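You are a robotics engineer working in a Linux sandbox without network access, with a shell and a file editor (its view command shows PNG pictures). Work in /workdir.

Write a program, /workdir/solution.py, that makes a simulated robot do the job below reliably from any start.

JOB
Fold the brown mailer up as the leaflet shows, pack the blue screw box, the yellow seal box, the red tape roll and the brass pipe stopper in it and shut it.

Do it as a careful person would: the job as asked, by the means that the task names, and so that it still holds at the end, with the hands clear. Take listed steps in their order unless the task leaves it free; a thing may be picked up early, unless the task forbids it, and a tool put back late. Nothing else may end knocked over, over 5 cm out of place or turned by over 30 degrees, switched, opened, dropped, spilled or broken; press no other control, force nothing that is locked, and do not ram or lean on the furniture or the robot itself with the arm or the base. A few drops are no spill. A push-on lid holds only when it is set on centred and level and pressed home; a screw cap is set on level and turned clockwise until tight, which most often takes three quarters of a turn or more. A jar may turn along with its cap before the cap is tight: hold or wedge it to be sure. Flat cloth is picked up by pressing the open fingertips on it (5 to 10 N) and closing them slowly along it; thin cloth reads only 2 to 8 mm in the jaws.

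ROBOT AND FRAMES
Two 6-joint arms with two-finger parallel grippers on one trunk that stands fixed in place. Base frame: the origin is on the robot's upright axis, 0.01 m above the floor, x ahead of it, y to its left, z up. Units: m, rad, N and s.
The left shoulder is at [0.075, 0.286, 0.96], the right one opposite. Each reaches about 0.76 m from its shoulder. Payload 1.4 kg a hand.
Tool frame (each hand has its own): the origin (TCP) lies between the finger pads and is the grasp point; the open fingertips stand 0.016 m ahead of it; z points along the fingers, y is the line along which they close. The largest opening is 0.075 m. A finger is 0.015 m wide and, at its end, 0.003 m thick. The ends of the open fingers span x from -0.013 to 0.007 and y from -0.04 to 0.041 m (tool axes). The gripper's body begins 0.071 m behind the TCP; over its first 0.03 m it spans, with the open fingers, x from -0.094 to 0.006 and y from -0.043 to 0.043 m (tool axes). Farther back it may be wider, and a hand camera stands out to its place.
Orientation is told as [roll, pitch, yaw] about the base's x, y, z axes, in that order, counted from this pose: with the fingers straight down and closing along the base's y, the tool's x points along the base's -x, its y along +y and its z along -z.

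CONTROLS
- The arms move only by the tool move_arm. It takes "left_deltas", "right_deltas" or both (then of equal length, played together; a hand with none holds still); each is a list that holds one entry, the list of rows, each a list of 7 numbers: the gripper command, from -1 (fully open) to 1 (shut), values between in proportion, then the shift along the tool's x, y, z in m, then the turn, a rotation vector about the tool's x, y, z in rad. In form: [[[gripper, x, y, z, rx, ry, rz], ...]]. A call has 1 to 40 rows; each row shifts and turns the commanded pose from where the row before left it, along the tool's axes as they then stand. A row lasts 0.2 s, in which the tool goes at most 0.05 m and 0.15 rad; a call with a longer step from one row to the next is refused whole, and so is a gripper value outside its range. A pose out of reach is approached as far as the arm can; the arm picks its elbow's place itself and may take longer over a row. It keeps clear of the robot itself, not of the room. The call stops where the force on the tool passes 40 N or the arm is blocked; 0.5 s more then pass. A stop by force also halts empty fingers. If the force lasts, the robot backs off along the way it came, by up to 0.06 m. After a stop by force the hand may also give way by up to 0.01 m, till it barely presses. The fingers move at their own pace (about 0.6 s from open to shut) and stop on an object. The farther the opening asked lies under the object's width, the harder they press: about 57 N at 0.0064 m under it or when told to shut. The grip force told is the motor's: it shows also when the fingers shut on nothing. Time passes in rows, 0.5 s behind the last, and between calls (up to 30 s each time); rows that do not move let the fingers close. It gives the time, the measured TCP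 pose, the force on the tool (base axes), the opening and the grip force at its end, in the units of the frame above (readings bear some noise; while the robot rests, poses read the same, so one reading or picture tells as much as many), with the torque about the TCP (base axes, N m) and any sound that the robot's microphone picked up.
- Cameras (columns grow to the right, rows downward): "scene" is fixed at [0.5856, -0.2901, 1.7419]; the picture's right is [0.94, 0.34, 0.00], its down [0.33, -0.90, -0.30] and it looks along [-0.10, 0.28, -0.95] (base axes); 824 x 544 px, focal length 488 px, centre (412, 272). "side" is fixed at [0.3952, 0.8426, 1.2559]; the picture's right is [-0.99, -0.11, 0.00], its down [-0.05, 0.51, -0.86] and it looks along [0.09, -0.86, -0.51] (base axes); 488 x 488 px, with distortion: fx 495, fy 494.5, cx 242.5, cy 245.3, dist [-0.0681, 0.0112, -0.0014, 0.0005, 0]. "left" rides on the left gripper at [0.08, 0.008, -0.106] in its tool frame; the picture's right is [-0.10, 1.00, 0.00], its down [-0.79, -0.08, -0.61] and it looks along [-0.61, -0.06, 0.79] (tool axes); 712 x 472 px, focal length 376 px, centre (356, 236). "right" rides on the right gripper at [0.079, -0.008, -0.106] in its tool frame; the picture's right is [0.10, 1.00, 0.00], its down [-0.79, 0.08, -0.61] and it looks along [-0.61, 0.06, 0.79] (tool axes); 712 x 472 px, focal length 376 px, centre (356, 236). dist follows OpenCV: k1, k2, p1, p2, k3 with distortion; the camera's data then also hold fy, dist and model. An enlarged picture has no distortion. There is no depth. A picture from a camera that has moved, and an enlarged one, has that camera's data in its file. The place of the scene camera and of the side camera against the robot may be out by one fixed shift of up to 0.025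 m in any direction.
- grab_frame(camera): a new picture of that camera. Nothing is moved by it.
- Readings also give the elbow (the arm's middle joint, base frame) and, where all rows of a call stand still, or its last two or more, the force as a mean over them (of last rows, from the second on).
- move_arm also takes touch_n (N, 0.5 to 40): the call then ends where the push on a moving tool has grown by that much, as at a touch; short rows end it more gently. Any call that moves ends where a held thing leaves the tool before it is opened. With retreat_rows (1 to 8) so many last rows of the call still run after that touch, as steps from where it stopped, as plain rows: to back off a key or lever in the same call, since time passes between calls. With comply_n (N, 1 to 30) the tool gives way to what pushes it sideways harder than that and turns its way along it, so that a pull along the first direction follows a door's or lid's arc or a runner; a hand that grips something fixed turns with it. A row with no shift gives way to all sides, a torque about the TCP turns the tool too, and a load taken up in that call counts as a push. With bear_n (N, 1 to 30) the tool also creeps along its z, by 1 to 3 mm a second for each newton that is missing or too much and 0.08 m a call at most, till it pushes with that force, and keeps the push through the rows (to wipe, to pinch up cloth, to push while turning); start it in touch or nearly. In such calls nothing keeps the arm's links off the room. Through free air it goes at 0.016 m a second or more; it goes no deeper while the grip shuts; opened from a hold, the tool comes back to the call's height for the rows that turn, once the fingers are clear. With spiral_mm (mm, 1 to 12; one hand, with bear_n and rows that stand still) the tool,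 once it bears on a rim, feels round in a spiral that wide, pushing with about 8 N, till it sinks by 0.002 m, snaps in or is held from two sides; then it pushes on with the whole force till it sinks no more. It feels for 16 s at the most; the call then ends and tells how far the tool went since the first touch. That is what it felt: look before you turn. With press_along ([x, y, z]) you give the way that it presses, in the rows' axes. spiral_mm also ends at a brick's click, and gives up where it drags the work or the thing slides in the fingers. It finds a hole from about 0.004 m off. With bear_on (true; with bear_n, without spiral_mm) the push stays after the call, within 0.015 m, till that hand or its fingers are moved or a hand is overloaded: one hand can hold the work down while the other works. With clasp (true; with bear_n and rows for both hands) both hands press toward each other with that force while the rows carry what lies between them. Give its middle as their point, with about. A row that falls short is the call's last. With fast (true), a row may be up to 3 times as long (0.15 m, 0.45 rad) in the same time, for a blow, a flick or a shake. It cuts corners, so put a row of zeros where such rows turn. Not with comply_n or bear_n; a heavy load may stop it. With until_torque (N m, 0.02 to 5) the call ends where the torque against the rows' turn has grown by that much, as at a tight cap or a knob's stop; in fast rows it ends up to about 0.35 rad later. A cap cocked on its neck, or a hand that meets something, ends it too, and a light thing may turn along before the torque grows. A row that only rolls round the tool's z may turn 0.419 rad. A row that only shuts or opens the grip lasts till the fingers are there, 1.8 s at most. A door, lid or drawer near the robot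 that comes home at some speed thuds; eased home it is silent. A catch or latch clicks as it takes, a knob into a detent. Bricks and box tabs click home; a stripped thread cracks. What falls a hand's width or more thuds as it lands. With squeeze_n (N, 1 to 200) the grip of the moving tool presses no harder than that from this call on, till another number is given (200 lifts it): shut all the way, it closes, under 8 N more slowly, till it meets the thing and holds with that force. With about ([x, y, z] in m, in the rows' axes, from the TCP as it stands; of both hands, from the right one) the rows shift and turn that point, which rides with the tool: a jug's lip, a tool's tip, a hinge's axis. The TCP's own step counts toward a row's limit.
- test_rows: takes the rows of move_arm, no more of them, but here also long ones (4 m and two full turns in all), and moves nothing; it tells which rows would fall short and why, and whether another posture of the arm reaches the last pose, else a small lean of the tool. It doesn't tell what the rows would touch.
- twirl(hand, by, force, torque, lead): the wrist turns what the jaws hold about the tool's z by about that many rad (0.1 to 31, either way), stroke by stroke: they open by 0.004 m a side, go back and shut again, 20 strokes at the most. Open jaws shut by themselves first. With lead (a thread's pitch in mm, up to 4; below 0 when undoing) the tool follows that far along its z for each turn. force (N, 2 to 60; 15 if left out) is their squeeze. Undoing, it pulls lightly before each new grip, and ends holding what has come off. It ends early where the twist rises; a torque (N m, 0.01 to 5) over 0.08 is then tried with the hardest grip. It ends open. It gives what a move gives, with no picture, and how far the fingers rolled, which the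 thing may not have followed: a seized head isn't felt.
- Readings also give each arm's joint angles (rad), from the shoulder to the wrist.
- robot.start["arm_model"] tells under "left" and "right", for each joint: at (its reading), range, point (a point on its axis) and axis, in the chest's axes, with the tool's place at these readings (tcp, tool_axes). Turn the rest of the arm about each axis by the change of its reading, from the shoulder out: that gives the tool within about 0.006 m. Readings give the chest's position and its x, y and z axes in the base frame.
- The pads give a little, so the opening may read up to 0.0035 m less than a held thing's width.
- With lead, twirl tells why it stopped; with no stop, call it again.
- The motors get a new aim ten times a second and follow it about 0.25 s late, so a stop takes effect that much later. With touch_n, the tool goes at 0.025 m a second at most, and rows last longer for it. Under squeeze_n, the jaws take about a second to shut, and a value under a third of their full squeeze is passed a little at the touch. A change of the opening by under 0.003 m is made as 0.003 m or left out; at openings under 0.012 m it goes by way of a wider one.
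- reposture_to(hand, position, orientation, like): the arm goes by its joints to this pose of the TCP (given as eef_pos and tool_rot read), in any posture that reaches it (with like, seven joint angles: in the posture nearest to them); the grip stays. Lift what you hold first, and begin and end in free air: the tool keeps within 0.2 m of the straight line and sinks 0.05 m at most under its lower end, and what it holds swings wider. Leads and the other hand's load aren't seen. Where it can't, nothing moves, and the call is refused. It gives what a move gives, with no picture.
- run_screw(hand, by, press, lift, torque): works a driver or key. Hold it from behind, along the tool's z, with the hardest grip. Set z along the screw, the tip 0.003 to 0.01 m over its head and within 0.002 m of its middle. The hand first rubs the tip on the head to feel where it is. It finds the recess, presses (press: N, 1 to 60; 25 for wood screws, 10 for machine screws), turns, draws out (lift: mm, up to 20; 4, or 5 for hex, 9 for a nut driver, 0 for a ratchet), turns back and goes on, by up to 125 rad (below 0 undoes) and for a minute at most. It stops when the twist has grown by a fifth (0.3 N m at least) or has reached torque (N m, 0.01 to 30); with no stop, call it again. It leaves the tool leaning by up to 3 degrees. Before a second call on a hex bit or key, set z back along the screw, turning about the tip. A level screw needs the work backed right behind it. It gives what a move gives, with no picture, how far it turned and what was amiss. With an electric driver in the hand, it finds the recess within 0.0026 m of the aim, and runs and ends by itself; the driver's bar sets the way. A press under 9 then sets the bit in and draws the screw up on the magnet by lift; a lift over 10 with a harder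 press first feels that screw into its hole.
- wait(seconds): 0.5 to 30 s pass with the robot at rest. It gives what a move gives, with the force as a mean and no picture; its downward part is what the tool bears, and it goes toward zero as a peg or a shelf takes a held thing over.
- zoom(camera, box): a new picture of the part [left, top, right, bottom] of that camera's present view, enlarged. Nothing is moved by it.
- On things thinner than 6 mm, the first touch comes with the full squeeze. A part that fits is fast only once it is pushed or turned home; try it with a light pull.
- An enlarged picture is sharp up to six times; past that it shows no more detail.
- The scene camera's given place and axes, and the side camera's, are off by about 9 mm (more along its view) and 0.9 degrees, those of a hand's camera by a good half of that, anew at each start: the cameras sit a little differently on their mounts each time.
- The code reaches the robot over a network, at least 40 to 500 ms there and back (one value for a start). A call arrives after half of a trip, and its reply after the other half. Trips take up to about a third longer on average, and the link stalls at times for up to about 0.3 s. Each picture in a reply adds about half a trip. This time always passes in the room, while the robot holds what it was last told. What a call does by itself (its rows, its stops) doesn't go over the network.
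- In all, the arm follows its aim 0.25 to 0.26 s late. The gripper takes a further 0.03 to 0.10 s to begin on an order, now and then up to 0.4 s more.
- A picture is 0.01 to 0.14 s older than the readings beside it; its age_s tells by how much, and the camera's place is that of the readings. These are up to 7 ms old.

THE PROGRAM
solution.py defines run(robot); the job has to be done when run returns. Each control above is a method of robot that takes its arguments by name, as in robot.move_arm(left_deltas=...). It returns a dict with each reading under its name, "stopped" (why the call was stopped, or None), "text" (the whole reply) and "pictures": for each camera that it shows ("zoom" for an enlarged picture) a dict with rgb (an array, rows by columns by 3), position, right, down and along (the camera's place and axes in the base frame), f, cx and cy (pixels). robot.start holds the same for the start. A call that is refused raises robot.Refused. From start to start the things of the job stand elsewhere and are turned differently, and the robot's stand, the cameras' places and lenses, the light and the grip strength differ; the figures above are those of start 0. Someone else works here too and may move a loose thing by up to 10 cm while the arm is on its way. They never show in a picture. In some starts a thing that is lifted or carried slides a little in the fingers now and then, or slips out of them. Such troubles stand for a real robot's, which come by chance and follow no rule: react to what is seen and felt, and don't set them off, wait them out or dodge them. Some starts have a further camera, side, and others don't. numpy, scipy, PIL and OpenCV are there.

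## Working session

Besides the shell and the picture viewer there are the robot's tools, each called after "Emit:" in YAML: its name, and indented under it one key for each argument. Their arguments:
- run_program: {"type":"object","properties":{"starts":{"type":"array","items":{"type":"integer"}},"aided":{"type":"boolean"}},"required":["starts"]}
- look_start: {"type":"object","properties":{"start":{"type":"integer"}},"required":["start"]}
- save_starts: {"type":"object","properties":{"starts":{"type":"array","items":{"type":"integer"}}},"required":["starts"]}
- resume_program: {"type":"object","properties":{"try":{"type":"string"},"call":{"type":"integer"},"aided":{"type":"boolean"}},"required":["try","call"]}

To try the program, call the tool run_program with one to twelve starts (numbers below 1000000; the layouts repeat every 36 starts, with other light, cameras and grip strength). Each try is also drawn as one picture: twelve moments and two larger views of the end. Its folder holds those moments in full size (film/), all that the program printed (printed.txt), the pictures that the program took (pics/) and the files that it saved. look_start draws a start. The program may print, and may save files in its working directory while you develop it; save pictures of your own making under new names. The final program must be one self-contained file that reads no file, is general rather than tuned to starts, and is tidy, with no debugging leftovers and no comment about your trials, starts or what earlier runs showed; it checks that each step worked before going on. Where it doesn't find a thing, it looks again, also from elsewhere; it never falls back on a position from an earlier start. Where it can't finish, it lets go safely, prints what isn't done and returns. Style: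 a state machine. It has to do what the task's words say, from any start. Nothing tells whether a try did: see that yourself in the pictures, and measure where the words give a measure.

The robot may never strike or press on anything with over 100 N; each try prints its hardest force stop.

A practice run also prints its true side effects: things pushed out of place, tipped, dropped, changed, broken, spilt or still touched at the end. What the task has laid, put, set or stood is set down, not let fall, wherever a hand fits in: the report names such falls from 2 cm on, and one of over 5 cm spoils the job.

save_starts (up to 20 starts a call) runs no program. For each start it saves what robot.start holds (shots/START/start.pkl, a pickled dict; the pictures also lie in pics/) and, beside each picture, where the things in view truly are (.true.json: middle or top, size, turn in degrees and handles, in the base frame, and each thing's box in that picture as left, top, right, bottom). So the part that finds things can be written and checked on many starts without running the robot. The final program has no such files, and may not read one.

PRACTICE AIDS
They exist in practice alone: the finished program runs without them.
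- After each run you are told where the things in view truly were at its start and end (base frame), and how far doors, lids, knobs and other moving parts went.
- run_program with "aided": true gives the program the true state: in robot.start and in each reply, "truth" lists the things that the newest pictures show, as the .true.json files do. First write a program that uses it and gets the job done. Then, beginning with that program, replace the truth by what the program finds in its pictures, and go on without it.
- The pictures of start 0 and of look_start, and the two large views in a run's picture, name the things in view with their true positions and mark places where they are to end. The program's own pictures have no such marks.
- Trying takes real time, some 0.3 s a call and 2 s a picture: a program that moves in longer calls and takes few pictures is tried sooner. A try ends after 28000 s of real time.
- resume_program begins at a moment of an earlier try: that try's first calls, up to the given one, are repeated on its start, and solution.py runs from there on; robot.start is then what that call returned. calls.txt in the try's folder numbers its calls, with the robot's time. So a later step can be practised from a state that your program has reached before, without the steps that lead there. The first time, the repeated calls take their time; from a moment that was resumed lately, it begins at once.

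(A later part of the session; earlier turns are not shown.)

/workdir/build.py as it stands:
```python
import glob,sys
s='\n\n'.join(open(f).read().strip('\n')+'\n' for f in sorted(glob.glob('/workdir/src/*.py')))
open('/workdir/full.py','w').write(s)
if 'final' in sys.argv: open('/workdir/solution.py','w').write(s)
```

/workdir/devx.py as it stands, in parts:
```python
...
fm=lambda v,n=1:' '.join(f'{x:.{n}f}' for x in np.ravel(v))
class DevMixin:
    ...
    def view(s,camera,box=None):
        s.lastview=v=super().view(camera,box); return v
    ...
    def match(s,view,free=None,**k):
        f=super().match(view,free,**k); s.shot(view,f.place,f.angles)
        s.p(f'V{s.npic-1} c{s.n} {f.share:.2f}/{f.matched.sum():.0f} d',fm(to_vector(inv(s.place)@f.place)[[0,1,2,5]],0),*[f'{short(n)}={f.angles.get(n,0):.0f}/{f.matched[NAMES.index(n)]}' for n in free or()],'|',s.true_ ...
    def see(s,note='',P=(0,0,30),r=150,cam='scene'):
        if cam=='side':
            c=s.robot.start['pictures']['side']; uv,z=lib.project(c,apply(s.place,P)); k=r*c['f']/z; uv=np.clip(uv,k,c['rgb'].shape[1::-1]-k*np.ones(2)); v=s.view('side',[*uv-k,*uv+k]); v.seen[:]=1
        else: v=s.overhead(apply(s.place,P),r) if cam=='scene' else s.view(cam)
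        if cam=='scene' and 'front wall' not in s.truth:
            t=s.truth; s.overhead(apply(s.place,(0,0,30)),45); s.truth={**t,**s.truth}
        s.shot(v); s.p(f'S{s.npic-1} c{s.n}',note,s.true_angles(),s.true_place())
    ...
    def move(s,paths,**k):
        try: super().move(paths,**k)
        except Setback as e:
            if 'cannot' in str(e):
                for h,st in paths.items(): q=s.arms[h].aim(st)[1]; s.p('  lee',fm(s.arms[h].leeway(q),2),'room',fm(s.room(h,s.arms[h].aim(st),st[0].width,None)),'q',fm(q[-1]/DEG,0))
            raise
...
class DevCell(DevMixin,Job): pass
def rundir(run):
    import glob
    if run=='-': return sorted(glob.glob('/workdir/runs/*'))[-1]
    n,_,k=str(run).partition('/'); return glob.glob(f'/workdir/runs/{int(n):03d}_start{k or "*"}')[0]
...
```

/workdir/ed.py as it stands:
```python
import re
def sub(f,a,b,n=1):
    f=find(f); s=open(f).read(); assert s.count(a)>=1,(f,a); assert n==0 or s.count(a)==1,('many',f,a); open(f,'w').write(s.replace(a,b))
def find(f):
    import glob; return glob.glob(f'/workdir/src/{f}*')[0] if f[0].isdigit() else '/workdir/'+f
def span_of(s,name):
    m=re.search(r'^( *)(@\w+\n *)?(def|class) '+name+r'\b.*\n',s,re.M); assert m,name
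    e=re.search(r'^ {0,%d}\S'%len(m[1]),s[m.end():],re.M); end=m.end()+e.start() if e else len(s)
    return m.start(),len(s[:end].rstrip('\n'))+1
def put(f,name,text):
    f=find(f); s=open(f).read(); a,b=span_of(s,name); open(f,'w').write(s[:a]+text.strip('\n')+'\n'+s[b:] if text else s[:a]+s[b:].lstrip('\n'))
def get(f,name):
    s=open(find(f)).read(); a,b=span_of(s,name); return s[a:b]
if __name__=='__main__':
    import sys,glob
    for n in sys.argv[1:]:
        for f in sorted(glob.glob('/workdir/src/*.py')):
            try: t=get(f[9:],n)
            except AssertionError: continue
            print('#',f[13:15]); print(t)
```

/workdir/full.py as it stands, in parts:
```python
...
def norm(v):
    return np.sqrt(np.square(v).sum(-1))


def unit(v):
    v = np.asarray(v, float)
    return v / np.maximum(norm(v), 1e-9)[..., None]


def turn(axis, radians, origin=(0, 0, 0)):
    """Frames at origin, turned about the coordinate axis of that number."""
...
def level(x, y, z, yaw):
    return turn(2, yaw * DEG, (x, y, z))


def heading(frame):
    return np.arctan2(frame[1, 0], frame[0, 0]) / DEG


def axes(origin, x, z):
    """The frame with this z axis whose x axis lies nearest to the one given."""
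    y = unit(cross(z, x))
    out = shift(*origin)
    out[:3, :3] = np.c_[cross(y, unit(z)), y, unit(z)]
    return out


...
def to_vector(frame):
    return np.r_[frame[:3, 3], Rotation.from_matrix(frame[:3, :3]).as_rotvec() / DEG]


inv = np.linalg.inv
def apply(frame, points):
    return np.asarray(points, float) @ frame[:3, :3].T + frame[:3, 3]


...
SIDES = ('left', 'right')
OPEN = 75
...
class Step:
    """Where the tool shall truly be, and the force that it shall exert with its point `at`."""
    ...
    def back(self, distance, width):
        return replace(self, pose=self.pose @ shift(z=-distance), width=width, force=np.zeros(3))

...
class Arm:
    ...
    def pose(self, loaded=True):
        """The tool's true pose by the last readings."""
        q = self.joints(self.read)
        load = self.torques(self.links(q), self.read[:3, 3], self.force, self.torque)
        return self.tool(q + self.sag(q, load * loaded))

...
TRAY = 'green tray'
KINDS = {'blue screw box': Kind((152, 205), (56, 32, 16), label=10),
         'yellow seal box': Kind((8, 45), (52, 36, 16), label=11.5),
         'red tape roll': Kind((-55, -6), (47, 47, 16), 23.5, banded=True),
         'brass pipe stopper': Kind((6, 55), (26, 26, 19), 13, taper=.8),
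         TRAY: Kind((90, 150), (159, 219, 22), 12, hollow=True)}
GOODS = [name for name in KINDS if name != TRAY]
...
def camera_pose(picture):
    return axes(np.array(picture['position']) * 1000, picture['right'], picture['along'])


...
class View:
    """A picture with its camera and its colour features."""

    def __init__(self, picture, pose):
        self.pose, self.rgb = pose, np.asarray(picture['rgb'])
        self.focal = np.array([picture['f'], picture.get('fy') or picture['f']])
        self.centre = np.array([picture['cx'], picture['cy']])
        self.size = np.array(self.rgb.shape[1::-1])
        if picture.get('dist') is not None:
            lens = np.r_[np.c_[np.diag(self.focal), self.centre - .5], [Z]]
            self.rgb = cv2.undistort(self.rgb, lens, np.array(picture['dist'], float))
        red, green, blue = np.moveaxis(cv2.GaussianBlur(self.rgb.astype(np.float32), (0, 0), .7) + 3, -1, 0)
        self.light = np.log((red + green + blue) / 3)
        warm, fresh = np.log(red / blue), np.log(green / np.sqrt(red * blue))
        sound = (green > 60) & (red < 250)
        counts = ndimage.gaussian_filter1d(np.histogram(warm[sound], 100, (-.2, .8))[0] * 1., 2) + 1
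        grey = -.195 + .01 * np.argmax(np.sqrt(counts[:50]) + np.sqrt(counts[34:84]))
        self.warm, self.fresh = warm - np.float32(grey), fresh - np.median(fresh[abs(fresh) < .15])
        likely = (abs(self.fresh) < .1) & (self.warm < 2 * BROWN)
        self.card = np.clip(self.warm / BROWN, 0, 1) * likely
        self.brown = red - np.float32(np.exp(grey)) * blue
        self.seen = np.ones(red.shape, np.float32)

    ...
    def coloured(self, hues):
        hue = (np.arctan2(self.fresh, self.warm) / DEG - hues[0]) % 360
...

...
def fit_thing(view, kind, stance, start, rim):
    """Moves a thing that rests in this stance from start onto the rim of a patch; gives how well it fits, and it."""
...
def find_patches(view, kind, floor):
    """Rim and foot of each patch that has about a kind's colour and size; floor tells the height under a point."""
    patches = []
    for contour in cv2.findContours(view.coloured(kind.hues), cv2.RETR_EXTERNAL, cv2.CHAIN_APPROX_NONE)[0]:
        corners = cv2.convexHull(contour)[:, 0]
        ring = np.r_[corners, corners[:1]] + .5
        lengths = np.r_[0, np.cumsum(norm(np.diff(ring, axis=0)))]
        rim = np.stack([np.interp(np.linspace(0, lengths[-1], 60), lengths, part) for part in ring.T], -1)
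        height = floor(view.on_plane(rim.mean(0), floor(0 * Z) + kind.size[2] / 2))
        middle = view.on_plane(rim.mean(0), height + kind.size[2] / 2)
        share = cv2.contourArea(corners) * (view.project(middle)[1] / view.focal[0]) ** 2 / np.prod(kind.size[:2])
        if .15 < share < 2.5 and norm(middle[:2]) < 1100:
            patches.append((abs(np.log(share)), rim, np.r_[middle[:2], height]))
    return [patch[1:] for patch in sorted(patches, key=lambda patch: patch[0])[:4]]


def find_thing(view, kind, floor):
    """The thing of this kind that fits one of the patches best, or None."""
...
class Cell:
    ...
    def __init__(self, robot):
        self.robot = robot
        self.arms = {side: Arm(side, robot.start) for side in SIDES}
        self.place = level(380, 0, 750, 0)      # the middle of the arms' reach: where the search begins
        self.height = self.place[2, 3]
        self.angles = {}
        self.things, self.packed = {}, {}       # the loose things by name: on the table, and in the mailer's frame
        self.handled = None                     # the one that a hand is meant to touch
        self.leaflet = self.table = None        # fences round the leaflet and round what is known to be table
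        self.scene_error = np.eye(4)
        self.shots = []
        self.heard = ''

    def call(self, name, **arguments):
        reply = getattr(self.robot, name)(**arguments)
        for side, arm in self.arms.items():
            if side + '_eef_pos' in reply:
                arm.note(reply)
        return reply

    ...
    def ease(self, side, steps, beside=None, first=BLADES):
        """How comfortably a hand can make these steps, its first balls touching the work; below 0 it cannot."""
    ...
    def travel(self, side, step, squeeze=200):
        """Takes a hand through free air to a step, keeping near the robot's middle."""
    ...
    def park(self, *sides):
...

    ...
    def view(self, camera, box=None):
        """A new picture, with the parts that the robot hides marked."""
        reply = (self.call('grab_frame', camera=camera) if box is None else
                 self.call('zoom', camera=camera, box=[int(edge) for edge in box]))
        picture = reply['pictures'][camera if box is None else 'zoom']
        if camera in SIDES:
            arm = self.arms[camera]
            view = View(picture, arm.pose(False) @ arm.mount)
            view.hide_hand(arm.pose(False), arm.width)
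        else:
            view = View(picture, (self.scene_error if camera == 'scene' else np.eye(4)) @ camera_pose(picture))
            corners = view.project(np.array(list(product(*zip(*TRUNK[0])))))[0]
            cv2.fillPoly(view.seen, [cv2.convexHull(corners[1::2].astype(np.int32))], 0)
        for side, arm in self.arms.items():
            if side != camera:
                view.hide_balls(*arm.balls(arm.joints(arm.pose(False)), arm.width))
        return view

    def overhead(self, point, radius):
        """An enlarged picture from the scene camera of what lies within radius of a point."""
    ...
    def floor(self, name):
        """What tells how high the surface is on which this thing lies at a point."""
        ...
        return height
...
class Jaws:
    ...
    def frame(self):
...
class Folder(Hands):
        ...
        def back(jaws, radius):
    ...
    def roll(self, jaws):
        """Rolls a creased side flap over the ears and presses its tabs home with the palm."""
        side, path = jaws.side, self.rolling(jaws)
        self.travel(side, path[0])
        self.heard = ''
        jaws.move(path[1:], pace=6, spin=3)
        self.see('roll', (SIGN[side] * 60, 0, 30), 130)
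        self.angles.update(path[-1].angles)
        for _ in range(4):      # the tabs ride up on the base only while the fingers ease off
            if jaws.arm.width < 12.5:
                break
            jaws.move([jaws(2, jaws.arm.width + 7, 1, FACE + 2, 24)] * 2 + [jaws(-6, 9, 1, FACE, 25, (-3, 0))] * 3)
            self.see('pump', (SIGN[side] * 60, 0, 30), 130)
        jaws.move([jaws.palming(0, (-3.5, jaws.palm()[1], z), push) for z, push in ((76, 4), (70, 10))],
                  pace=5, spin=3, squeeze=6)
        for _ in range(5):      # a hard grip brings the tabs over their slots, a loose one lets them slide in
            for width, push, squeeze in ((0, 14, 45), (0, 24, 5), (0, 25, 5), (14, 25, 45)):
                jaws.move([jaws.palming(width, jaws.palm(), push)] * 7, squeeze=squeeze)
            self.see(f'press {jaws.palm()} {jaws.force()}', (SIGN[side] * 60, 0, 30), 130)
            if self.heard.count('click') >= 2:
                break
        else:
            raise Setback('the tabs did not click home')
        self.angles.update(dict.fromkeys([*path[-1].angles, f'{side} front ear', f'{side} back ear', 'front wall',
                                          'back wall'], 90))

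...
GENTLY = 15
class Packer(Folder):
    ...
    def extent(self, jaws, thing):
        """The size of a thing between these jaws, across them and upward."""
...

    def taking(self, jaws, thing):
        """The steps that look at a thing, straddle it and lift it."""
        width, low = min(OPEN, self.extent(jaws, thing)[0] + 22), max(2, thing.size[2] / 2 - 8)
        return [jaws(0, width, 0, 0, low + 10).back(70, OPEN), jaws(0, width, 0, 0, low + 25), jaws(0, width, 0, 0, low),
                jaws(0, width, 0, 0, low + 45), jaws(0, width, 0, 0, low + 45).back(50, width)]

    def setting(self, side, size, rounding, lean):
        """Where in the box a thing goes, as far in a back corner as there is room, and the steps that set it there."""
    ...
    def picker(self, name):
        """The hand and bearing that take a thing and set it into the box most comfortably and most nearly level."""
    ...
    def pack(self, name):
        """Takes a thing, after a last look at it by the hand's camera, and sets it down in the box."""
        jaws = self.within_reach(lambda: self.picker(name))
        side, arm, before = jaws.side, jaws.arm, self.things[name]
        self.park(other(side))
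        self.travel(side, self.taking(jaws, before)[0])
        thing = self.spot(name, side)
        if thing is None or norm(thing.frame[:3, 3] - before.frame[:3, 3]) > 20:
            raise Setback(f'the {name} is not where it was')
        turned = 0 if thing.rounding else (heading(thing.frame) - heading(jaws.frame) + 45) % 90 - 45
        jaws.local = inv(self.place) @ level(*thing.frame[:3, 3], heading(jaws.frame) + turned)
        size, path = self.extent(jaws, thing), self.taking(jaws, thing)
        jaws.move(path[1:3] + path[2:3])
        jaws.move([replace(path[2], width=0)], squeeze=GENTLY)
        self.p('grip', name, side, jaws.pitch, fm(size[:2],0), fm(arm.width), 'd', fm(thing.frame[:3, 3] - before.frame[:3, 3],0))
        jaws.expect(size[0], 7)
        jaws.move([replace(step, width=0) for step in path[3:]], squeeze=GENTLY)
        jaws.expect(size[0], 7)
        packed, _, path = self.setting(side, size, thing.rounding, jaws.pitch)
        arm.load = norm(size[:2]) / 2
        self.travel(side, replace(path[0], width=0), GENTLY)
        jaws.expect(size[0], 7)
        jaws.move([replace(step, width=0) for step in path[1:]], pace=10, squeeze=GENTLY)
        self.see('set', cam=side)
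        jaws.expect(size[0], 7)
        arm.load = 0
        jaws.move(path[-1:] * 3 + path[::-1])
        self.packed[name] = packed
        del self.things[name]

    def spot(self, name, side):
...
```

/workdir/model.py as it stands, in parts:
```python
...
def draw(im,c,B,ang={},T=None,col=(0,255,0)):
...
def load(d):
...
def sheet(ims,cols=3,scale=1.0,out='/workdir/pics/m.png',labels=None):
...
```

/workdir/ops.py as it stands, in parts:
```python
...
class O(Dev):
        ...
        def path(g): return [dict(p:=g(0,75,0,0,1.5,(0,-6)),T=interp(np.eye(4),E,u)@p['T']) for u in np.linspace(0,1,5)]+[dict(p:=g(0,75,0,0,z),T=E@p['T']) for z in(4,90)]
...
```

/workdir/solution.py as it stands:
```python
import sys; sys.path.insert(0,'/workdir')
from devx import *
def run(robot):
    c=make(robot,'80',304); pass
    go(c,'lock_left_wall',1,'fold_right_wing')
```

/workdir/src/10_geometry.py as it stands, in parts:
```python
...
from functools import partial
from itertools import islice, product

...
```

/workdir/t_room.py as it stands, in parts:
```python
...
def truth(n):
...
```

```bash
cd /workdir && python3 ed.py fit_mailer | tail -n +9; cat > rp.py <<'E'
"""c,v=rp(run,call): the cell just before a picture call of a run, and that view; c.tr = truth"""
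import sys; sys.path.insert(0,'/workdir')
from devx import *
import glob
from model import sheet
def pics(run):
    d=rundir(run); calls=[int(l.split()[0]) for l in open(d+'/calls.txt') if l.split()[-1] in('zoom','grab_frame')]
    fs=sorted(glob.glob(d+'/pics/*.png'),key=lambda f:int(os.path.basename(f).split('_')[0]))
    return dict(zip(calls[::-1],fs[::-1]))
def cell(run,call):
    d=rundir(run); R=type('R',(),dict(Refused=KeyError))(); R.start=pickle.load(open(d+'/start.pkl','rb'))
    c=DevCell(R); c.__dict__.update(pickle.loads(pickle.load(open(d+'/st.pkl','rb'))[call])); c.log=sys.stdout; c.n=call; c.truth={}; c.npic=0; c.dry=True
    c.save=c.shot=lambda *a:None
    return c
def rp(run,call):
    c=cell(run,call-1); f=pics(run)[call]; kind=f.split('_')[-1][:-4]
    p=json.load(open(f[:-4]+'.json')); p['rgb']=cv2.imread(f)[...,::-1].copy()
    c.robot.zoom=c.robot.grab_frame=lambda **k:dict(pictures={kind:p},text='')
    return c,(c.view('scene',[0]*4) if kind=='zoom' else c.view(kind))
E
python3 - <<'E'
from rp import *
out=[]
for call,name in ((374,TRAY),(376,TRAY),(384,GOODS[0])):
    c,v=rp(84,call); t=find_thing(v,KINDS[name],c.floor(name)); 
    sc=[max(fit_thing(v,KINDS[name],np.eye(4),level(*foot,y),rim)[0] for y in range(0,360,45)) for rim,foot in find_patches(v,KINDS[name],c.floor(name))]
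    print(call,name,sc,t and t.frame[:3,3])
    im=v.rgb.copy(); m=v.coloured(KINDS[name].hues); im[m>0]=im[m>0]//2+[127,0,127]; out.append(cv2.resize(im,(712,472)))
c,v=rp(84,378); f=c.match(v); print(c.angles,to_vector(c.place),to_vector(f.place))
out+=[cv2.resize(x,(712,472)) for x in (draw(v,f.place,f.angles),np.dstack([v.card*255,v.seen*120,v.card*0]).astype(np.uint8))]
sheet(out,3,.7)
E
```

```text
    for reach in reaches:
        rims = Rims(view, *state(v))
        if len(rims.panel) < 10:
            return Fit(place, angles, np.zeros(len(NAMES)), 0)
        offset, clarity = rims.search(view, reach)
        target = rims.pixel + rims.normal * offset[:, None]
        weight = (clarity > .25) * np.where(rims.outline, 1, .5)

        def misses(v):
            moved, folds = state(v)
            points = carried((moved @ panel_frames(folds))[rims.panel], rims.flat)
            return np.r_[dot(view.project(points)[0] - target, rims.normal) * weight, 2 * v / spread]

        def loss(squares):
            out = np.array([np.log1p(squares), 1 / (1 + squares), 0 * squares])
            out[0, -len(v):], out[1, -len(v):] = squares[-len(v):], 1
            return out
        v = least_squares(misses, v, loss=loss, f_scale=reach / 5, max_nfev=8).x
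    good = (weight > 0) & (abs(misses(v)[:-len(v)]) < 2)
    return Fit(*state(v), np.bincount(rims.panel[good], minlength=len(NAMES)), good.mean())

374 green tray [np.float64(0.3804120295069932), np.float64(0.2013184760825053)] None
376 green tray [np.float64(0.8104306099128712)] [ 537.8 -119.7  758. ]
384 blue screw box [np.float64(0.23667227831043014)] None
V-1 c378 0.12/54 d 2 0 -0 -0 | 
{'left inner wall': 90, 'right inner wall': 90, 'left back ear': 90, 'right back ear': 90, 'front wall': 90, 'left front ear': 90, 'right front ear': 90, 'back wall': 90, 'right outer wall': 90, 'right wall top': 90, 'left outer wall': 90, 'left wall top': 90} [361.9 101.8 759.5   0.    0.  -83.8] [362.5  99.6 759.4  -0.   -0.  -83.8]
```

View /workdir/pics/m.png

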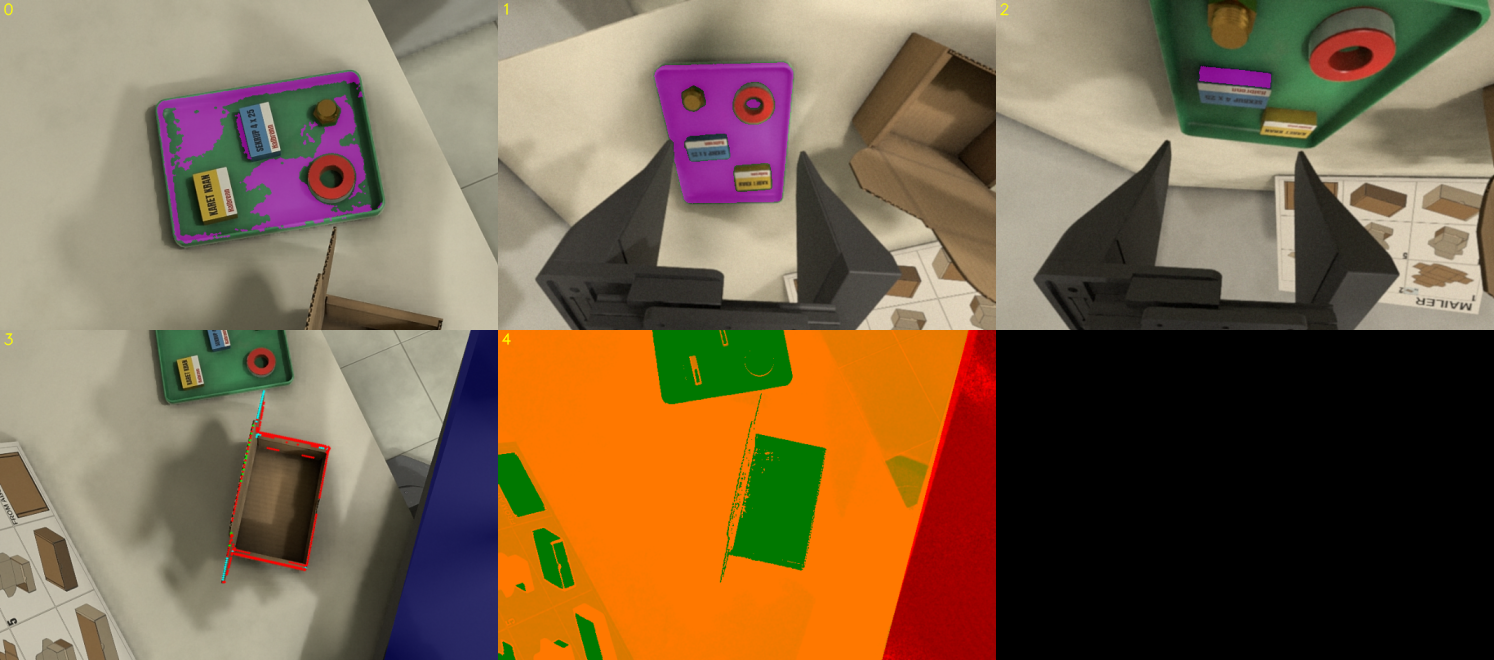

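```bash
cd /workdir && python3 - <<'E'
from ed import *
sub('40','''    """A picture with its camera and its colour features."""

    def __init__(self, picture, pose):''','''    """A picture with its camera and its colour features; tints counts the colours in that camera's earlier ones."""

    def __init__(self, picture, pose, tints=0):''')
sub('40','''        sound = (green > 60) & (red < 250)
        counts = ndimage.gaussian_filter1d(np.histogram(warm[sound], 100, (-.2, .8))[0] * 1., 2) + 1
''','''        self.fresh = fresh - np.median(fresh[abs(fresh) < .15])
        self.tints = tints + np.histogram(warm[(green > 60) & (red < 250) & (abs(self.fresh) < .1)], 100, (-.2, .8))[0]
        counts = ndimage.gaussian_filter1d(self.tints * 1., 2) + 1
''')
sub('40','''        self.warm, self.fresh = warm - np.float32(grey), fresh - np.median(fresh[abs(fresh) < .15])
''','''        self.warm = warm - np.float32(grey)
''')
sub('50','''        self.shots = []
        self.heard''','''        self.tints = dict.fromkeys(robot.start['pictures'], 0)
        self.shots = []
        self.heard''')
sub('50','View(picture, arm.pose(False) @ arm.mount)','View(picture, arm.pose(False) @ arm.mount, self.tints[camera])')
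sub('50','''            view = View(picture, (self.scene_error if camera == 'scene' else np.eye(4)) @ camera_pose(picture))
''','''            error = self.scene_error if camera == 'scene' else np.eye(4)
            view = View(picture, error @ camera_pose(picture), self.tints[camera])
''')
sub('50','''        for side, arm in self.arms.items():
            if side != camera:''','''        self.tints[camera] = view.tints
        for side, arm in self.arms.items():
            if side != camera:''')
E
python3 build.py; python3 - <<'E'
from rp import *
for call,name in ((374,TRAY),(376,TRAY),(382,GOODS[0]),(384,GOODS[0])):
    c,v=rp(84,call); t=find_thing(v,KINDS[name],c.floor(name)); print(call,name,v.score,t and to_vector(t.frame))
c,v=rp(84,378); f=c.match(v)
E
./rs 84 377 pack_goods 1 fold_right_wing
```

```text
374 green tray 0.918968910621732 [ 534.1 -117.8  758.     0.     0.   -62.1]
376 green tray 0.8104306099128712 [ 537.8 -119.7  758.     0.     0.   -61.9]
382 blue screw box 0.9841548667975224 [ 551.9 -140.9  762.     0.     0.   -58. ]
384 blue screw box 0.2491381935397859 None
V-1 c378 0.66/357 d 0 0 -0 -0 | 
```

Emit:
resume_program:
  try: "084_start20"
  call: 377
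  aided: true

```text
start 20: the program ran to its end; ended at 1144 s after 6 calls; force stops 0; side effects: order tray was pushed out of place; picture: runs/085_start20/film.png
truly, at the start (base frame, m): brown mailer middle [0.323, 0.13, 0.76], turned -52.0 degrees; blue screw box middle [0.643, -0.18, 0.771], turned -55.0 degrees; brown mailer inside top [0.327, 0.133, 0.762], turned -52.0 degrees; yellow seal box middle [0.66, -0.098, 0.771], turned -55.0 degrees; red tape roll middle [0.554, -0.158, 0.771], turned -59.0 degrees; brass pipe stopper middle [0.585, -0.226, 0.773], turned -59.0 degrees; brown mailer front wall middle [0.254, 0.075, 0.76], turned to 0.0 degrees (shut 90.0, open 0.0); brown mailer right front ear middle [0.326, -0.014, 0.76], turned to -0.0 degrees (shut 90.0, open 0.0); brown mailer left front ear middle [0.183, 0.166, 0.76], turned to -0.0 degrees (shut 90.0, open 0.0); brown mailer right outer wall middle [0.401, 0.031, 0.76], turned to -0.0 degrees (shut 90.0, open 0.0); brown mailer right wall top middle [0.424, 0.003, 0.76], turned to 0.0 degrees (shut 90.0, open 0.0); brown mailer left outer wall middle [0.245, 0.229, 0.76], turned to -0.0 degrees (shut 90.0, open 0.0); brown mailer back wall middle [0.393, 0.185, 0.76], turned to -0.0 degrees (shut 90.0, open 0.0); brown mailer right inner wall middle [0.445, -0.025, 0.76], turned to 0.0 degrees (shut 90.0, open 0.0); brown mailer right back ear middle [0.463, 0.094, 0.76], turned to 0.0 degrees (shut 90.0, open 0.0); brown mailer left wall top middle [0.223, 0.257, 0.76], turned to 0.0 degrees (shut 90.0, open 0.0)
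truly, at the end (base frame, m): brown mailer middle [0.369, 0.111, 0.76], turned -82.0 degrees; blue screw box middle [0.566, -0.126, 0.771], turned -56.0 degrees; brown mailer inside top [0.373, 0.112, 0.762], turned -82.0 degrees; yellow seal box middle [0.584, -0.044, 0.771], turned -56.0 degrees; red tape roll middle [0.477, -0.103, 0.771], turned -60.0 degrees; brass pipe stopper middle [0.507, -0.171, 0.773], turned -60.0 degrees; green order tray middle [0.547, -0.103, 0.77], turned -60.0 degrees; brown mailer right lid wing middle [0.441, 0.015, 0.881], turned to 0.3 degrees (shut 90.0, open 0.0); brown mailer right wall top middle [0.381, 0.022, 0.825], turned to 89.1 degrees (shut 90.0, open 0.0); brown mailer right outer wall middle [0.382, 0.019, 0.793], turned to 89.6 degrees (shut 90.0, open 0.0); brown mailer right inner wall middle [0.381, 0.026, 0.794], turned to 90.3 degrees (shut 90.0, open 0.0); brown mailer lid middle [0.426, 0.12, 0.88], turned to -0.5 degrees (shut 90.0, open 0.0); brown mailer back wall middle [0.425, 0.119, 0.793], turned to 89.5 degrees (shut 90.0, open 0.0); brown mailer tuck flap middle [0.428, 0.12, 0.964], turned to 0.1 degrees (shut 90.0, open 0.0); brown mailer left wall top middle [0.356, 0.201, 0.826], turned to 88.7 degrees (shut 90.0, open 0.0); brown mailer front wall middle [0.313, 0.103, 0.793], turned to 89.9 degrees (shut 90.0, open 0.0)
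truly, parts that move: brown mailer front wall turns from 90 (shut) to 0 (open) degrees: 0 at the start, 0 to 90 on the way, 89.9 at the end; brown mailer right front ear turns from 90 (shut) to 0 (open) degrees: -0 at the start, -0 to 89.8 on the way, 89.6 at the end; brown mailer left front ear turns from 90 (shut) to 0 (open) degrees: -0 at the start, -0 to 94.3 on the way, 89.5 at the end; brown mailer right outer wall turns from 90 (shut) to 0 (open) degrees: -0 at the start, -0 to 90.1 on the way, 89.6 at the end; brown mailer right wall top turns from 90 (shut) to 0 (open) degrees: 0 at the start, 0 to 90.5 on the way, 89.1 at the end; brown mailer left outer wall turns from 90 (shut) to 0 (open) degrees: -0 at the start, -0.1 to 90.4 on the way, 89.6 at the end; brown mailer back wall turns from 90 (shut) to 0 (open) degrees: -0 at the start, -0 to 89.5 on the way, 89.5 at the end; brown mailer right inner wall turns from 90 (shut) to 0 (open) degrees: 0 at the start, 0 to 90.3 on the way, 90.3 at the end
Setback in pack_goods: the blue screw box is not where it was
```

```bash
cd /workdir && ./lg 150
```

```text
#### 085_start20
== 377 pack_goods
V0 c378 0.64/338 d -2 0 0 -0 | 
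!! 381 the blue screw box is not where it was
   at pack_goods pack
S1 c383 failed  @-7 8 0 y2 t0
```

```bash
cd /workdir && python3 - <<'E'
from rp import *
c,v=rp(84,384)
for n,(x,y) in dict(bluetop=(300,135),bluetop2=(370,150),blueside=(330,108),white=(300,124),yellowtop=(390,175),yside=(415,163),tape=(470,50),brass=(332,30),brasstop=(330,52),tray=(420,100),table=(600,180),floor=(100,280)).items():
    print(n,v.rgb[y,x],f'warm {v.warm[y,x]:.2f} fresh {v.fresh[y,x]:.2f} hue {np.arctan2(v.fresh[y,x],v.warm[y,x])/DEG:.0f} chroma {np.hypot(v.fresh[y,x],v.warm[y,x]-.15):.2f}')
for name in GOODS:
    t=find_thing(v,KINDS[name],c.floor(name)); print(name,round(v.score,2),t and to_vector(t.frame),to_vector(c.things[name].frame))
cv2.imwrite('pics/m.png',cv2.resize(v.rgb[0:230,230:580,::-1],None,fx=2.5,fy=2.5))
E
```

```text
bluetop [67 79 90] warm -0.52 fresh -0.02 hue -177 chroma 0.67
bluetop2 [ 73  95 111] warm -0.62 fresh -0.00 hue -180 chroma 0.77
blueside [26 43 48] warm -0.80 fresh 0.12 hue 171 chroma 0.96
white [142 136 119] warm -0.05 fresh 0.00 hue 176 chroma 0.20
yellowtop [208 197 175] warm -0.06 fresh -0.01 hue -172 chroma 0.21
yside [109  95  34] warm 0.90 fresh 0.38 hue 23 chroma 0.84
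tape [80 86 69] warm -0.10 fresh 0.10 hue 136 chroma 0.27
brass [107  76  29] warm 0.99 fresh 0.24 hue 14 chroma 0.88
brasstop [120  90  38] warm 0.90 fresh 0.23 hue 14 chroma 0.79
tray [ 68 120  74] warm -0.31 fresh 0.46 hue 124 chroma 0.65
table [109 102  81] warm 0.06 fresh 0.04 hue 33 chroma 0.10
floor [176 170 150] warm -0.08 fresh -0.00 hue -177 chroma 0.23
blue screw box 0.25 None [ 552.  -140.7  762.     0.     0.   -57.8]
yellow seal box 0.28 None [567.2 -55.9 762.    0.    0.  -57.2]
red tape roll 0.93 [ 461.6 -125.3  762.     0.     0.    93.8] [ 458.8 -112.   762.     0.     0.    87.3]
brass pipe stopper 0.72 None [ 487.9 -181.3  762.     0.     0.    86.2]
```

View /workdir/pics/m.png

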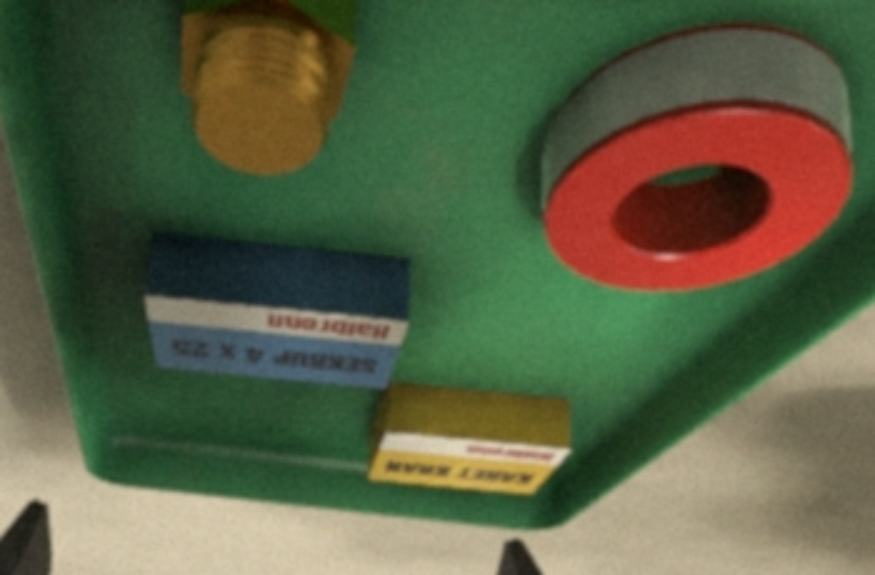

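```bash
cd /workdir && head -22 src/10_geometry.py && python3 - <<'E'
from ed import *
sub('40','''    patches = []
    for contour in cv2.findContours(view.coloured(kind.hues), cv2.RETR_EXTERNAL, cv2.CHAIN_APPROX_NONE)[0]:
        corners''','''    contours = cv2.findContours(view.coloured(kind.hues), cv2.RETR_EXTERNAL, cv2.CHAIN_APPROX_NONE)[0]
    patches, parted = [], combinations(sorted(contours, key=cv2.contourArea)[-5:], 2)       # as by a label
    for contour in [*contours, *(np.r_[a, b] for a, b in parted if cdist(a[:, 0], b[:, 0]).min() < len(b) / 6)]:
        corners''')
sub('10','import islice, product','import combinations, islice, product')
put('80','taking','''
    def taking(self, jaws, thing):
        """The steps that look at a thing, straddle it and lift it."""
        width, low = min(OPEN, self.extent(jaws, thing)[0] + 22), max(2, thing.size[2] / 2 - 8)
        return [replace(jaws, pitch=jaws.pitch - 22)(0, OPEN, 0, 0, 75, y=-40),
                *(jaws(0, width, 0, 0, low + up) for up in (25, 0, 45)), jaws(0, width, 0, 0, low + 45).back(50, width)]
''')
E
python3 build.py; python3 - <<'E'
from rp import *
c,v=rp(84,384)
for name in GOODS:
    t=find_thing(v,KINDS[name],c.floor(name)); print(name,round(v.score,2),t and to_vector(t.frame),to_vector(c.things[name].frame))
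for name in GOODS: j=c.picker(name); print(name,j.side,j.pitch,j.ease)
E
```

```text
"""Folds a flat mailer blank into a box, packs four things into it and shuts it.

Lengths are in mm, forces in N; angles are in degrees except for joint angles.
"""
import re
from dataclasses import dataclass, field, replace
from functools import partial
from itertools import islice, product

import cv2
import numpy as np
from scipy import ndimage
from scipy.optimize import least_squares
from scipy.spatial import ConvexHull
from scipy.spatial.distance import cdist
from scipy.spatial.transform import Rotation

# ---------------------------------------------------------------- geometry

DEG = np.pi / 180
X, Y, Z = np.eye(3)

blue screw box 0.82 [ 546.1 -149.3  762.     0.     0.   -58.2] [ 552.  -140.7  762.     0.     0.   -57.8]
yellow seal box 0.64 [566.7 -72.  762.    0.    0.  128.2] [567.2 -55.9 762.    0.    0.  -57.2]
red tape roll 0.93 [ 461.6 -125.3  762.     0.     0.    93.8] [ 458.8 -112.   762.     0.     0.    87.3]
brass pipe stopper 0.72 None [ 487.9 -181.3  762.     0.     0.    86.2]
blue screw box right 38 0.17996037514058755
yellow seal box right 38 -0.122078539272988
red tape roll right 22 -0.019281429278154637
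brass pipe stopper right 38 0.029960375140588802
```

```bash
cd /workdir && python3 - <<'E'
from ed import *
sub('10','from dataclasses import dataclass, field, replace\nfrom functools import partial\n','from contextlib import suppress\nfrom dataclasses import dataclass, field, replace\n')
put('80','taking','''
    def taking(self, jaws, thing):
        """The steps that straddle a thing and lift it."""
        width, low = min(OPEN, self.extent(jaws, thing)[0] + 22), max(2, thing.size[2] / 2 - 8)
        steps = [jaws(0, width, 0, 0, low + up) for up in (45, 0, 45)]
        return steps + [steps[0].back(50, width)]
''')
put('50','views','''
    def hover(self, side, point, lowest):
        """Takes a hand to where its camera looks down on a point; tells whether there is such a place."""
        shoulder = self.arms[side].shoulder
        away = (point - shoulder) * [1, 1, 0]
        for height, farthest in product((lowest, lowest + 50), (470, 420, 370)):
            x, y, _ = shoulder + unit(away) * np.clip(norm(away) - .8 * height + 35, 250, farthest)
            step = Step(level(x, y, self.height + height, heading(axes(X, away, Z))) @ turn(1, np.pi), OPEN)
            if self.ease(side, [step], first=0) > .05:
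                self.travel(side, step)
                return True
        return False

    def views(self, point, radius):
        """Pictures of what lies about a point: by the scene camera, then by each hand from above."""
        self.park(*SIDES)
        yield self.overhead(point, radius)
        for side in SIDES:
            if self.hover(side, point, 200):
                view = self.view(side)
                self.park(side)
                yield view
''')
put('80','spot','')
sub('80','''        self.travel(side, self.taking(jaws, before)[0])
        thing = self.spot(name, side)
''','''        near = self.hover(side, before.frame[:3, 3], 100)
        thing = find_thing(self.view(side), KINDS[name], self.floor(name)) if near else before
''')
sub('80','''        jaws.move(path[1:3] + path[2:3])
        jaws.move([replace(path[2], width=0)], squeeze=GENTLY)
''','''        self.travel(side, path[0])
        jaws.move(path[1:2] * 2)
        jaws.move([replace(path[1], width=0)], squeeze=GENTLY)
''')
sub('80','for step in path[3:]]','for step in path[2:]]')
sub('80',"        self.see('set', cam=side)\n","")
sub('80',"        self.packed[name] = packed\n","        self.see(f'set {packed.frame[:2, 3]}', cam=side)\n        self.packed[name] = packed\n")
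sub('devx.py','''t{t['tilt']}" if t else \'\'''','''t{t['tilt']}"+s.true_goods() if t else \'\'
    def true_goods(s):
        t=s.truth['brown mailer']; F=inv(level(*np.array(t['centre'])*1000,t['yaw']))
        return ''.join(f" {n.split()[0]}:{fm(p,0)}/{(s.truth[n]['yaw']-t['yaw']+45)%90-45:.0f}/{s.truth[n]['tilt']:.0f}" for n in GOODS if n in s.truth and abs(p:=apply(F,np.array(s.truth[n]['centre'])*1000)).max()<95)''')
E
./rs 84 377 pack_goods 1 fold_right_wing; python3 - <<'E'
from rp import *
c,v=rp(84,384)
for name in GOODS: j=c.picker(name); print(name,j.side,j.pitch,j.ease)
E
```

```text
blue screw box right 38 0.17996037514058755
yellow seal box left 38 0.1947852919982525
red tape roll right 22 -0.019281429278154637
brass pipe stopper right 30 0.029960375140587293
```

Emit:
resume_program:
  try: "084_start20"
  call: 377
  aided: true

```text
start 20: the program ran to its end; ended at 1349 s after 64 calls; force stops 0; side effects: none; picture: runs/086_start20/film.png
truly, at the start (base frame, m): brown mailer middle [0.323, 0.13, 0.76], turned -52.0 degrees; blue screw box middle [0.643, -0.18, 0.771], turned -55.0 degrees; brown mailer inside top [0.327, 0.133, 0.762], turned -52.0 degrees; yellow seal box middle [0.66, -0.098, 0.771], turned -55.0 degrees; red tape roll middle [0.554, -0.158, 0.771], turned -59.0 degrees; brass pipe stopper middle [0.585, -0.226, 0.773], turned -59.0 degrees; brown mailer front wall middle [0.254, 0.075, 0.76], turned to 0.0 degrees (shut 90.0, open 0.0); brown mailer right front ear middle [0.326, -0.014, 0.76], turned to -0.0 degrees (shut 90.0, open 0.0); brown mailer left front ear middle [0.183, 0.166, 0.76], turned to -0.0 degrees (shut 90.0, open 0.0); brown mailer right outer wall middle [0.401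, 0.031, 0.76], turned to -0.0 degrees (shut 90.0, open 0.0); brown mailer right wall top middle [0.424, 0.003, 0.76], turned to 0.0 degrees (shut 90.0, open 0.0); brown mailer left outer wall middle [0.245, 0.229, 0.76], turned to -0.0 degrees (shut 90.0, open 0.0); brown mailer back wall middle [0.393, 0.185, 0.76], turned to -0.0 degrees (shut 90.0, open 0.0); brown mailer right inner wall middle [0.445, -0.025, 0.76], turned to 0.0 degrees (shut 90.0, open 0.0); brown mailer right back ear middle [0.463, 0.094, 0.76], turned to 0.0 degrees (shut 90.0, open 0.0); brown mailer left wall top middle [0.223, 0.257, 0.76], turned to 0.0 degrees (shut 90.0, open 0.0)
truly, at the end (base frame, m): brown mailer middle [0.401, 0.109, 0.76], turned -94.0 degrees; blue screw box middle [0.44, 0.146, 0.77], turned -93.0 degrees; brown mailer inside top [0.405, 0.109, 0.762], turned -94.0 degrees; yellow seal box middle [0.42, 0.059, 0.77], turned -3.0 degrees; red tape roll middle [0.394, 0.153, 0.77], turned -150.0 degrees; brass pipe stopper middle [0.377, 0.054, 0.772], turned -81.0 degrees; brown mailer left wall top middle [0.407, 0.199, 0.826], turned to 88.4 degrees (shut 90.0, open 0.0); brown mailer left outer wall middle [0.407, 0.202, 0.793], turned to 89.6 degrees (shut 90.0, open 0.0); brown mailer left inner wall middle [0.406, 0.195, 0.794], turned to 90.9 degrees (shut 90.0, open 0.0); brown mailer left lid wing middle [0.464, 0.211, 0.88], turned to 0.3 degrees (shut 90.0, open 0.0); brown mailer front wall middle [0.345, 0.113, 0.793], turned to 91.0 degrees (shut 90.0, open 0.0); brown mailer tuck flap middle [0.457, 0.105, 0.964], turned to 0.1 degrees (shut 90.0, open 0.0); brown mailer lid middle [0.457, 0.105, 0.88], turned to 0.6 degrees (shut 90.0, open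 0.0)
truly, parts that move: brown mailer front wall turns from 90 (shut) to 0 (open) degrees: 0 at the start, 0 to 91.1 on the way, 91 at the end; brown mailer right front ear turns from 90 (shut) to 0 (open) degrees: -0 at the start, -0 to -0 on the way, -0 at the end; brown mailer left front ear turns from 90 (shut) to 0 (open) degrees: -0 at the start, -0 to -0 on the way, -0 at the end; brown mailer right outer wall turns from 90 (shut) to 0 (open) degrees: -0 at the start, -0 to 89.6 on the way, 89.6 at the end; brown mailer right wall top turns from 90 (shut) to 0 (open) degrees: 0 at the start, 0 to 89.1 on the way, 88.9 at the end; brown mailer left outer wall turns from 90 (shut) to 0 (open) degrees: -0 at the start, -0 to 89.6 on the way, 89.6 at the end; brown mailer back wall turns from 90 (shut) to 0 (open) degrees: -0 at the start, -0 to 89.8 on the way, 89.8 at the end; brown mailer right inner wall turns from 90 (shut) to 0 (open) degrees: 0 at the start, 0 to 90.5 on the way, 90.5 at the end
The mailer is folded, packed and shut.
```

```bash
cd /workdir && ./lg 190
```

```text
#### 086_start20
== 377 pack_goods
V0 c378 0.65/342 d -1 0 0 -0 | 
grip blue screw box right 38 56 32 54.9 d -3 -4 0
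S1 c389 set [-38.  35.]  @-9 9 0 y2 t0 blue:-39 38 10/0/0
V2 c391 0.76/369 d 0 2 -0 0 | 
grip yellow seal box left 38 36 52 35.1 d 0 0 0
S3 c401 set [48. 25.]  @-8 8 1 y2 t0 blue:-40 37 10/0/0 yellow:50 22 10/0/0
V4 c403 0.76/341 d -1 0 0 0 | 
grip red tape roll right 14 47 47 47.3 d -1 -4 0
S5 c414 set [-42.5 -12.5]  @-7 8 1 y1 t0 blue:-40 37 10/0/0 yellow:50 22 10/0/0 red:-43 -11 10/34/0
V6 c416 0.78/351 d 0 0 -0 0 | 
bring 364 104 -83 -> 405 100 -96 0.14
tow 1 left 0 0.50
V7 c424 0.83/494 d 3 -11 0 0 | 
grip brass pipe stopper right 22 26 26 19.7 d -1 -3 0
S8 c434 set [ 53.  -22.4]  @-11 6 0 y2 t0 blue:-40 36 10/1/0 yellow:49 22 10/1/0 red:-43 -10 10/34/0 brass:57 -20 12/13/0
== 434 return_tray
tray 534 -118 -> 609 -174 right 0 0.46
== 441 <lambda>
```

```bash
cd /workdir; ./rs 86 441 fold_right_wing 1 "" "c.verbose=1"
```

```text
(no output)
```

Emit:
resume_program:
  try: "086_start20"
  call: 441
  aided: true

```text
start 20: the program ran to its end; ended at 1470 s after 31 calls; force stops 0; side effects: none; picture: runs/087_start20/film.png
truly, at the start (base frame, m): brown mailer middle [0.323, 0.13, 0.76], turned -52.0 degrees; blue screw box middle [0.643, -0.18, 0.771], turned -55.0 degrees; brown mailer inside top [0.327, 0.133, 0.762], turned -52.0 degrees; yellow seal box middle [0.66, -0.098, 0.771], turned -55.0 degrees; red tape roll middle [0.554, -0.158, 0.771], turned -59.0 degrees; brass pipe stopper middle [0.585, -0.226, 0.773], turned -59.0 degrees; brown mailer front wall middle [0.254, 0.075, 0.76], turned to 0.0 degrees (shut 90.0, open 0.0); brown mailer right front ear middle [0.326, -0.014, 0.76], turned to -0.0 degrees (shut 90.0, open 0.0); brown mailer left front ear middle [0.183, 0.166, 0.76], turned to -0.0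 degrees (shut 90.0, open 0.0); brown mailer right outer wall middle [0.401, 0.031, 0.76], turned to -0.0 degrees (shut 90.0, open 0.0); brown mailer right wall top middle [0.424, 0.003, 0.76], turned to 0.0 degrees (shut 90.0, open 0.0); brown mailer left outer wall middle [0.245, 0.229, 0.76], turned to -0.0 degrees (shut 90.0, open 0.0); brown mailer back wall middle [0.393, 0.185, 0.76], turned to -0.0 degrees (shut 90.0, open 0.0); brown mailer right inner wall middle [0.445, -0.025, 0.76], turned to 0.0 degrees (shut 90.0, open 0.0); brown mailer right back ear middle [0.463, 0.094, 0.76], turned to 0.0 degrees (shut 90.0, open 0.0); brown mailer left wall top middle [0.223, 0.257, 0.76], turned to 0.0 degrees (shut 90.0, open 0.0)
truly, at the end (base frame, m): brown mailer middle [0.382, 0.008, 0.76], turned -92.0 degrees; blue screw box middle [0.422, 0.048, 0.77], turned -91.0 degrees; brown mailer inside top [0.386, 0.008, 0.762], turned -92.0 degrees; yellow seal box middle [0.402, -0.043, 0.77], turned -2.0 degrees; red tape roll middle [0.371, 0.053, 0.77], turned -149.0 degrees; brass pipe stopper middle [0.36, -0.047, 0.772], turned -62.0 degrees; brown mailer right wall top middle [0.379, -0.082, 0.825], turned to 88.9 degrees (shut 90.0, open 0.0); brown mailer right outer wall middle [0.379, -0.086, 0.793], turned to 89.6 degrees (shut 90.0, open 0.0); brown mailer right lid wing middle [0.413, -0.07, 0.881], turned to 102.1 degrees (shut 90.0, open 0.0); brown mailer left wall top middle [0.385, 0.098, 0.826], turned to 88.2 degrees (shut 90.0, open 0.0); brown mailer right inner wall middle [0.379, -0.078, 0.794], turned to 90.4 degrees (shut 90.0, open 0.0); brown mailer left lid wing middle [0.442, 0.112, 0.881], turned to 0.3 degrees (shut 90.0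, open 0.0); brown mailer left outer wall middle [0.385, 0.101, 0.793], turned to 89.6 degrees (shut 90.0, open 0.0); brown mailer left inner wall middle [0.385, 0.094, 0.794], turned to 91.2 degrees (shut 90.0, open 0.0)
truly, parts that move: brown mailer front wall turns from 90 (shut) to 0 (open) degrees: 0 at the start, 0 to 91.1 on the way, 89.2 at the end; brown mailer right front ear turns from 90 (shut) to 0 (open) degrees: -0 at the start, -0 to 89.5 on the way, 89.5 at the end; brown mailer left front ear turns from 90 (shut) to 0 (open) degrees: -0 at the start, -0 to -0 on the way, -0 at the end; brown mailer right outer wall turns from 90 (shut) to 0 (open) degrees: -0 at the start, -0 to 89.6 on the way, 89.6 at the end; brown mailer right wall top turns from 90 (shut) to 0 (open) degrees: 0 at the start, 0 to 89.1 on the way, 88.9 at the end; brown mailer left outer wall turns from 90 (shut) to 0 (open) degrees: -0 at the start, -0 to 89.6 on the way, 89.6 at the end; brown mailer back wall turns from 90 (shut) to 0 (open) degrees: -0 at the start, -0 to 90.2 on the way, 90.2 at the end; brown mailer right inner wall turns from 90 (shut) to 0 (open) degrees: 0 at the start, 0 to 90.4 on the way, 90.4 at the end
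Setback in shut_box: the hands do not reach the work
```

```bash
cd /workdir && ./lg 130
```

```text
#### 087_start20
== 441 fold_right_wing
V0 c442 0.85/495 d 1 -1 0 0 | 
bring 393 98 -95 -> 400 0 -90 0.17
tow 1 left 0 0.38
 c445 take in 0.5 2.3 39.5 out 3.0 39.5 a0.5 w2.5 F -0 -0 -0
 c446 draw in -33.0 101.8 93.1 out 10.8 93.7 a0.8 w44.0 F 0 -0 -0
V1 c449 0.85/454 d -2 -4 0 -0 | lwt88
choose right 1 -48 82 57 108 ease 0.16 | -1 20 -55 -56
 c452 take in 0.6 3.8 43.1 out 3.3 43.1 a0.4 w2.7 F 1 -0 19
 c454 fold_wing in -31.2 3.0 7.1 out -31.2 -0.3 a-90.1 w7.4 F 1 1 -0
S2 c455 sweep lwt88 rlw172 @-9 7 0 y1 t0 blue:-41 38 10/2/0 yellow:50 22 10/0/0 red:-44 -12 10/34/0 brass:56 -19 12/30/0
 c457 free_wing in 57.9 1.0 38.1 out 57.9 -20.0 a-90.0 w58.1 F 0 1 1
== 459 shut_box
V3 c463 0.86/399 d 1 -4 0 -1 | lwt88 rlw102
bring 390 0 -91 -> 360 0 -94 0.15
tow 1 right 0 0.51
 c466 take in -3.9 0.5 43.3 out -1.2 43.3 a-0.6 w2.7 F -1 -1 4
 c467 draw in 10.3 2.2 94.4 out 53.7 94.2 a-0.3 w43.5 F 1 1 -1
V4 c470 0.87/348 d 1 12 0 0 | lwt88 rlw102
bring 371 -2 -94 -> 360 0 -94 0.15
!! 470 the hands do not reach the work
   at shut_box fold_wing choose choose within_reach
S5 c472 failed lwt88 rlw102 @-10 10 0 y2 t0 blue:-41 39 10/1/0 yellow:50 22 10/0/0 red:-45 -13 10/33/0 brass:56 -20 12/30/0
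```

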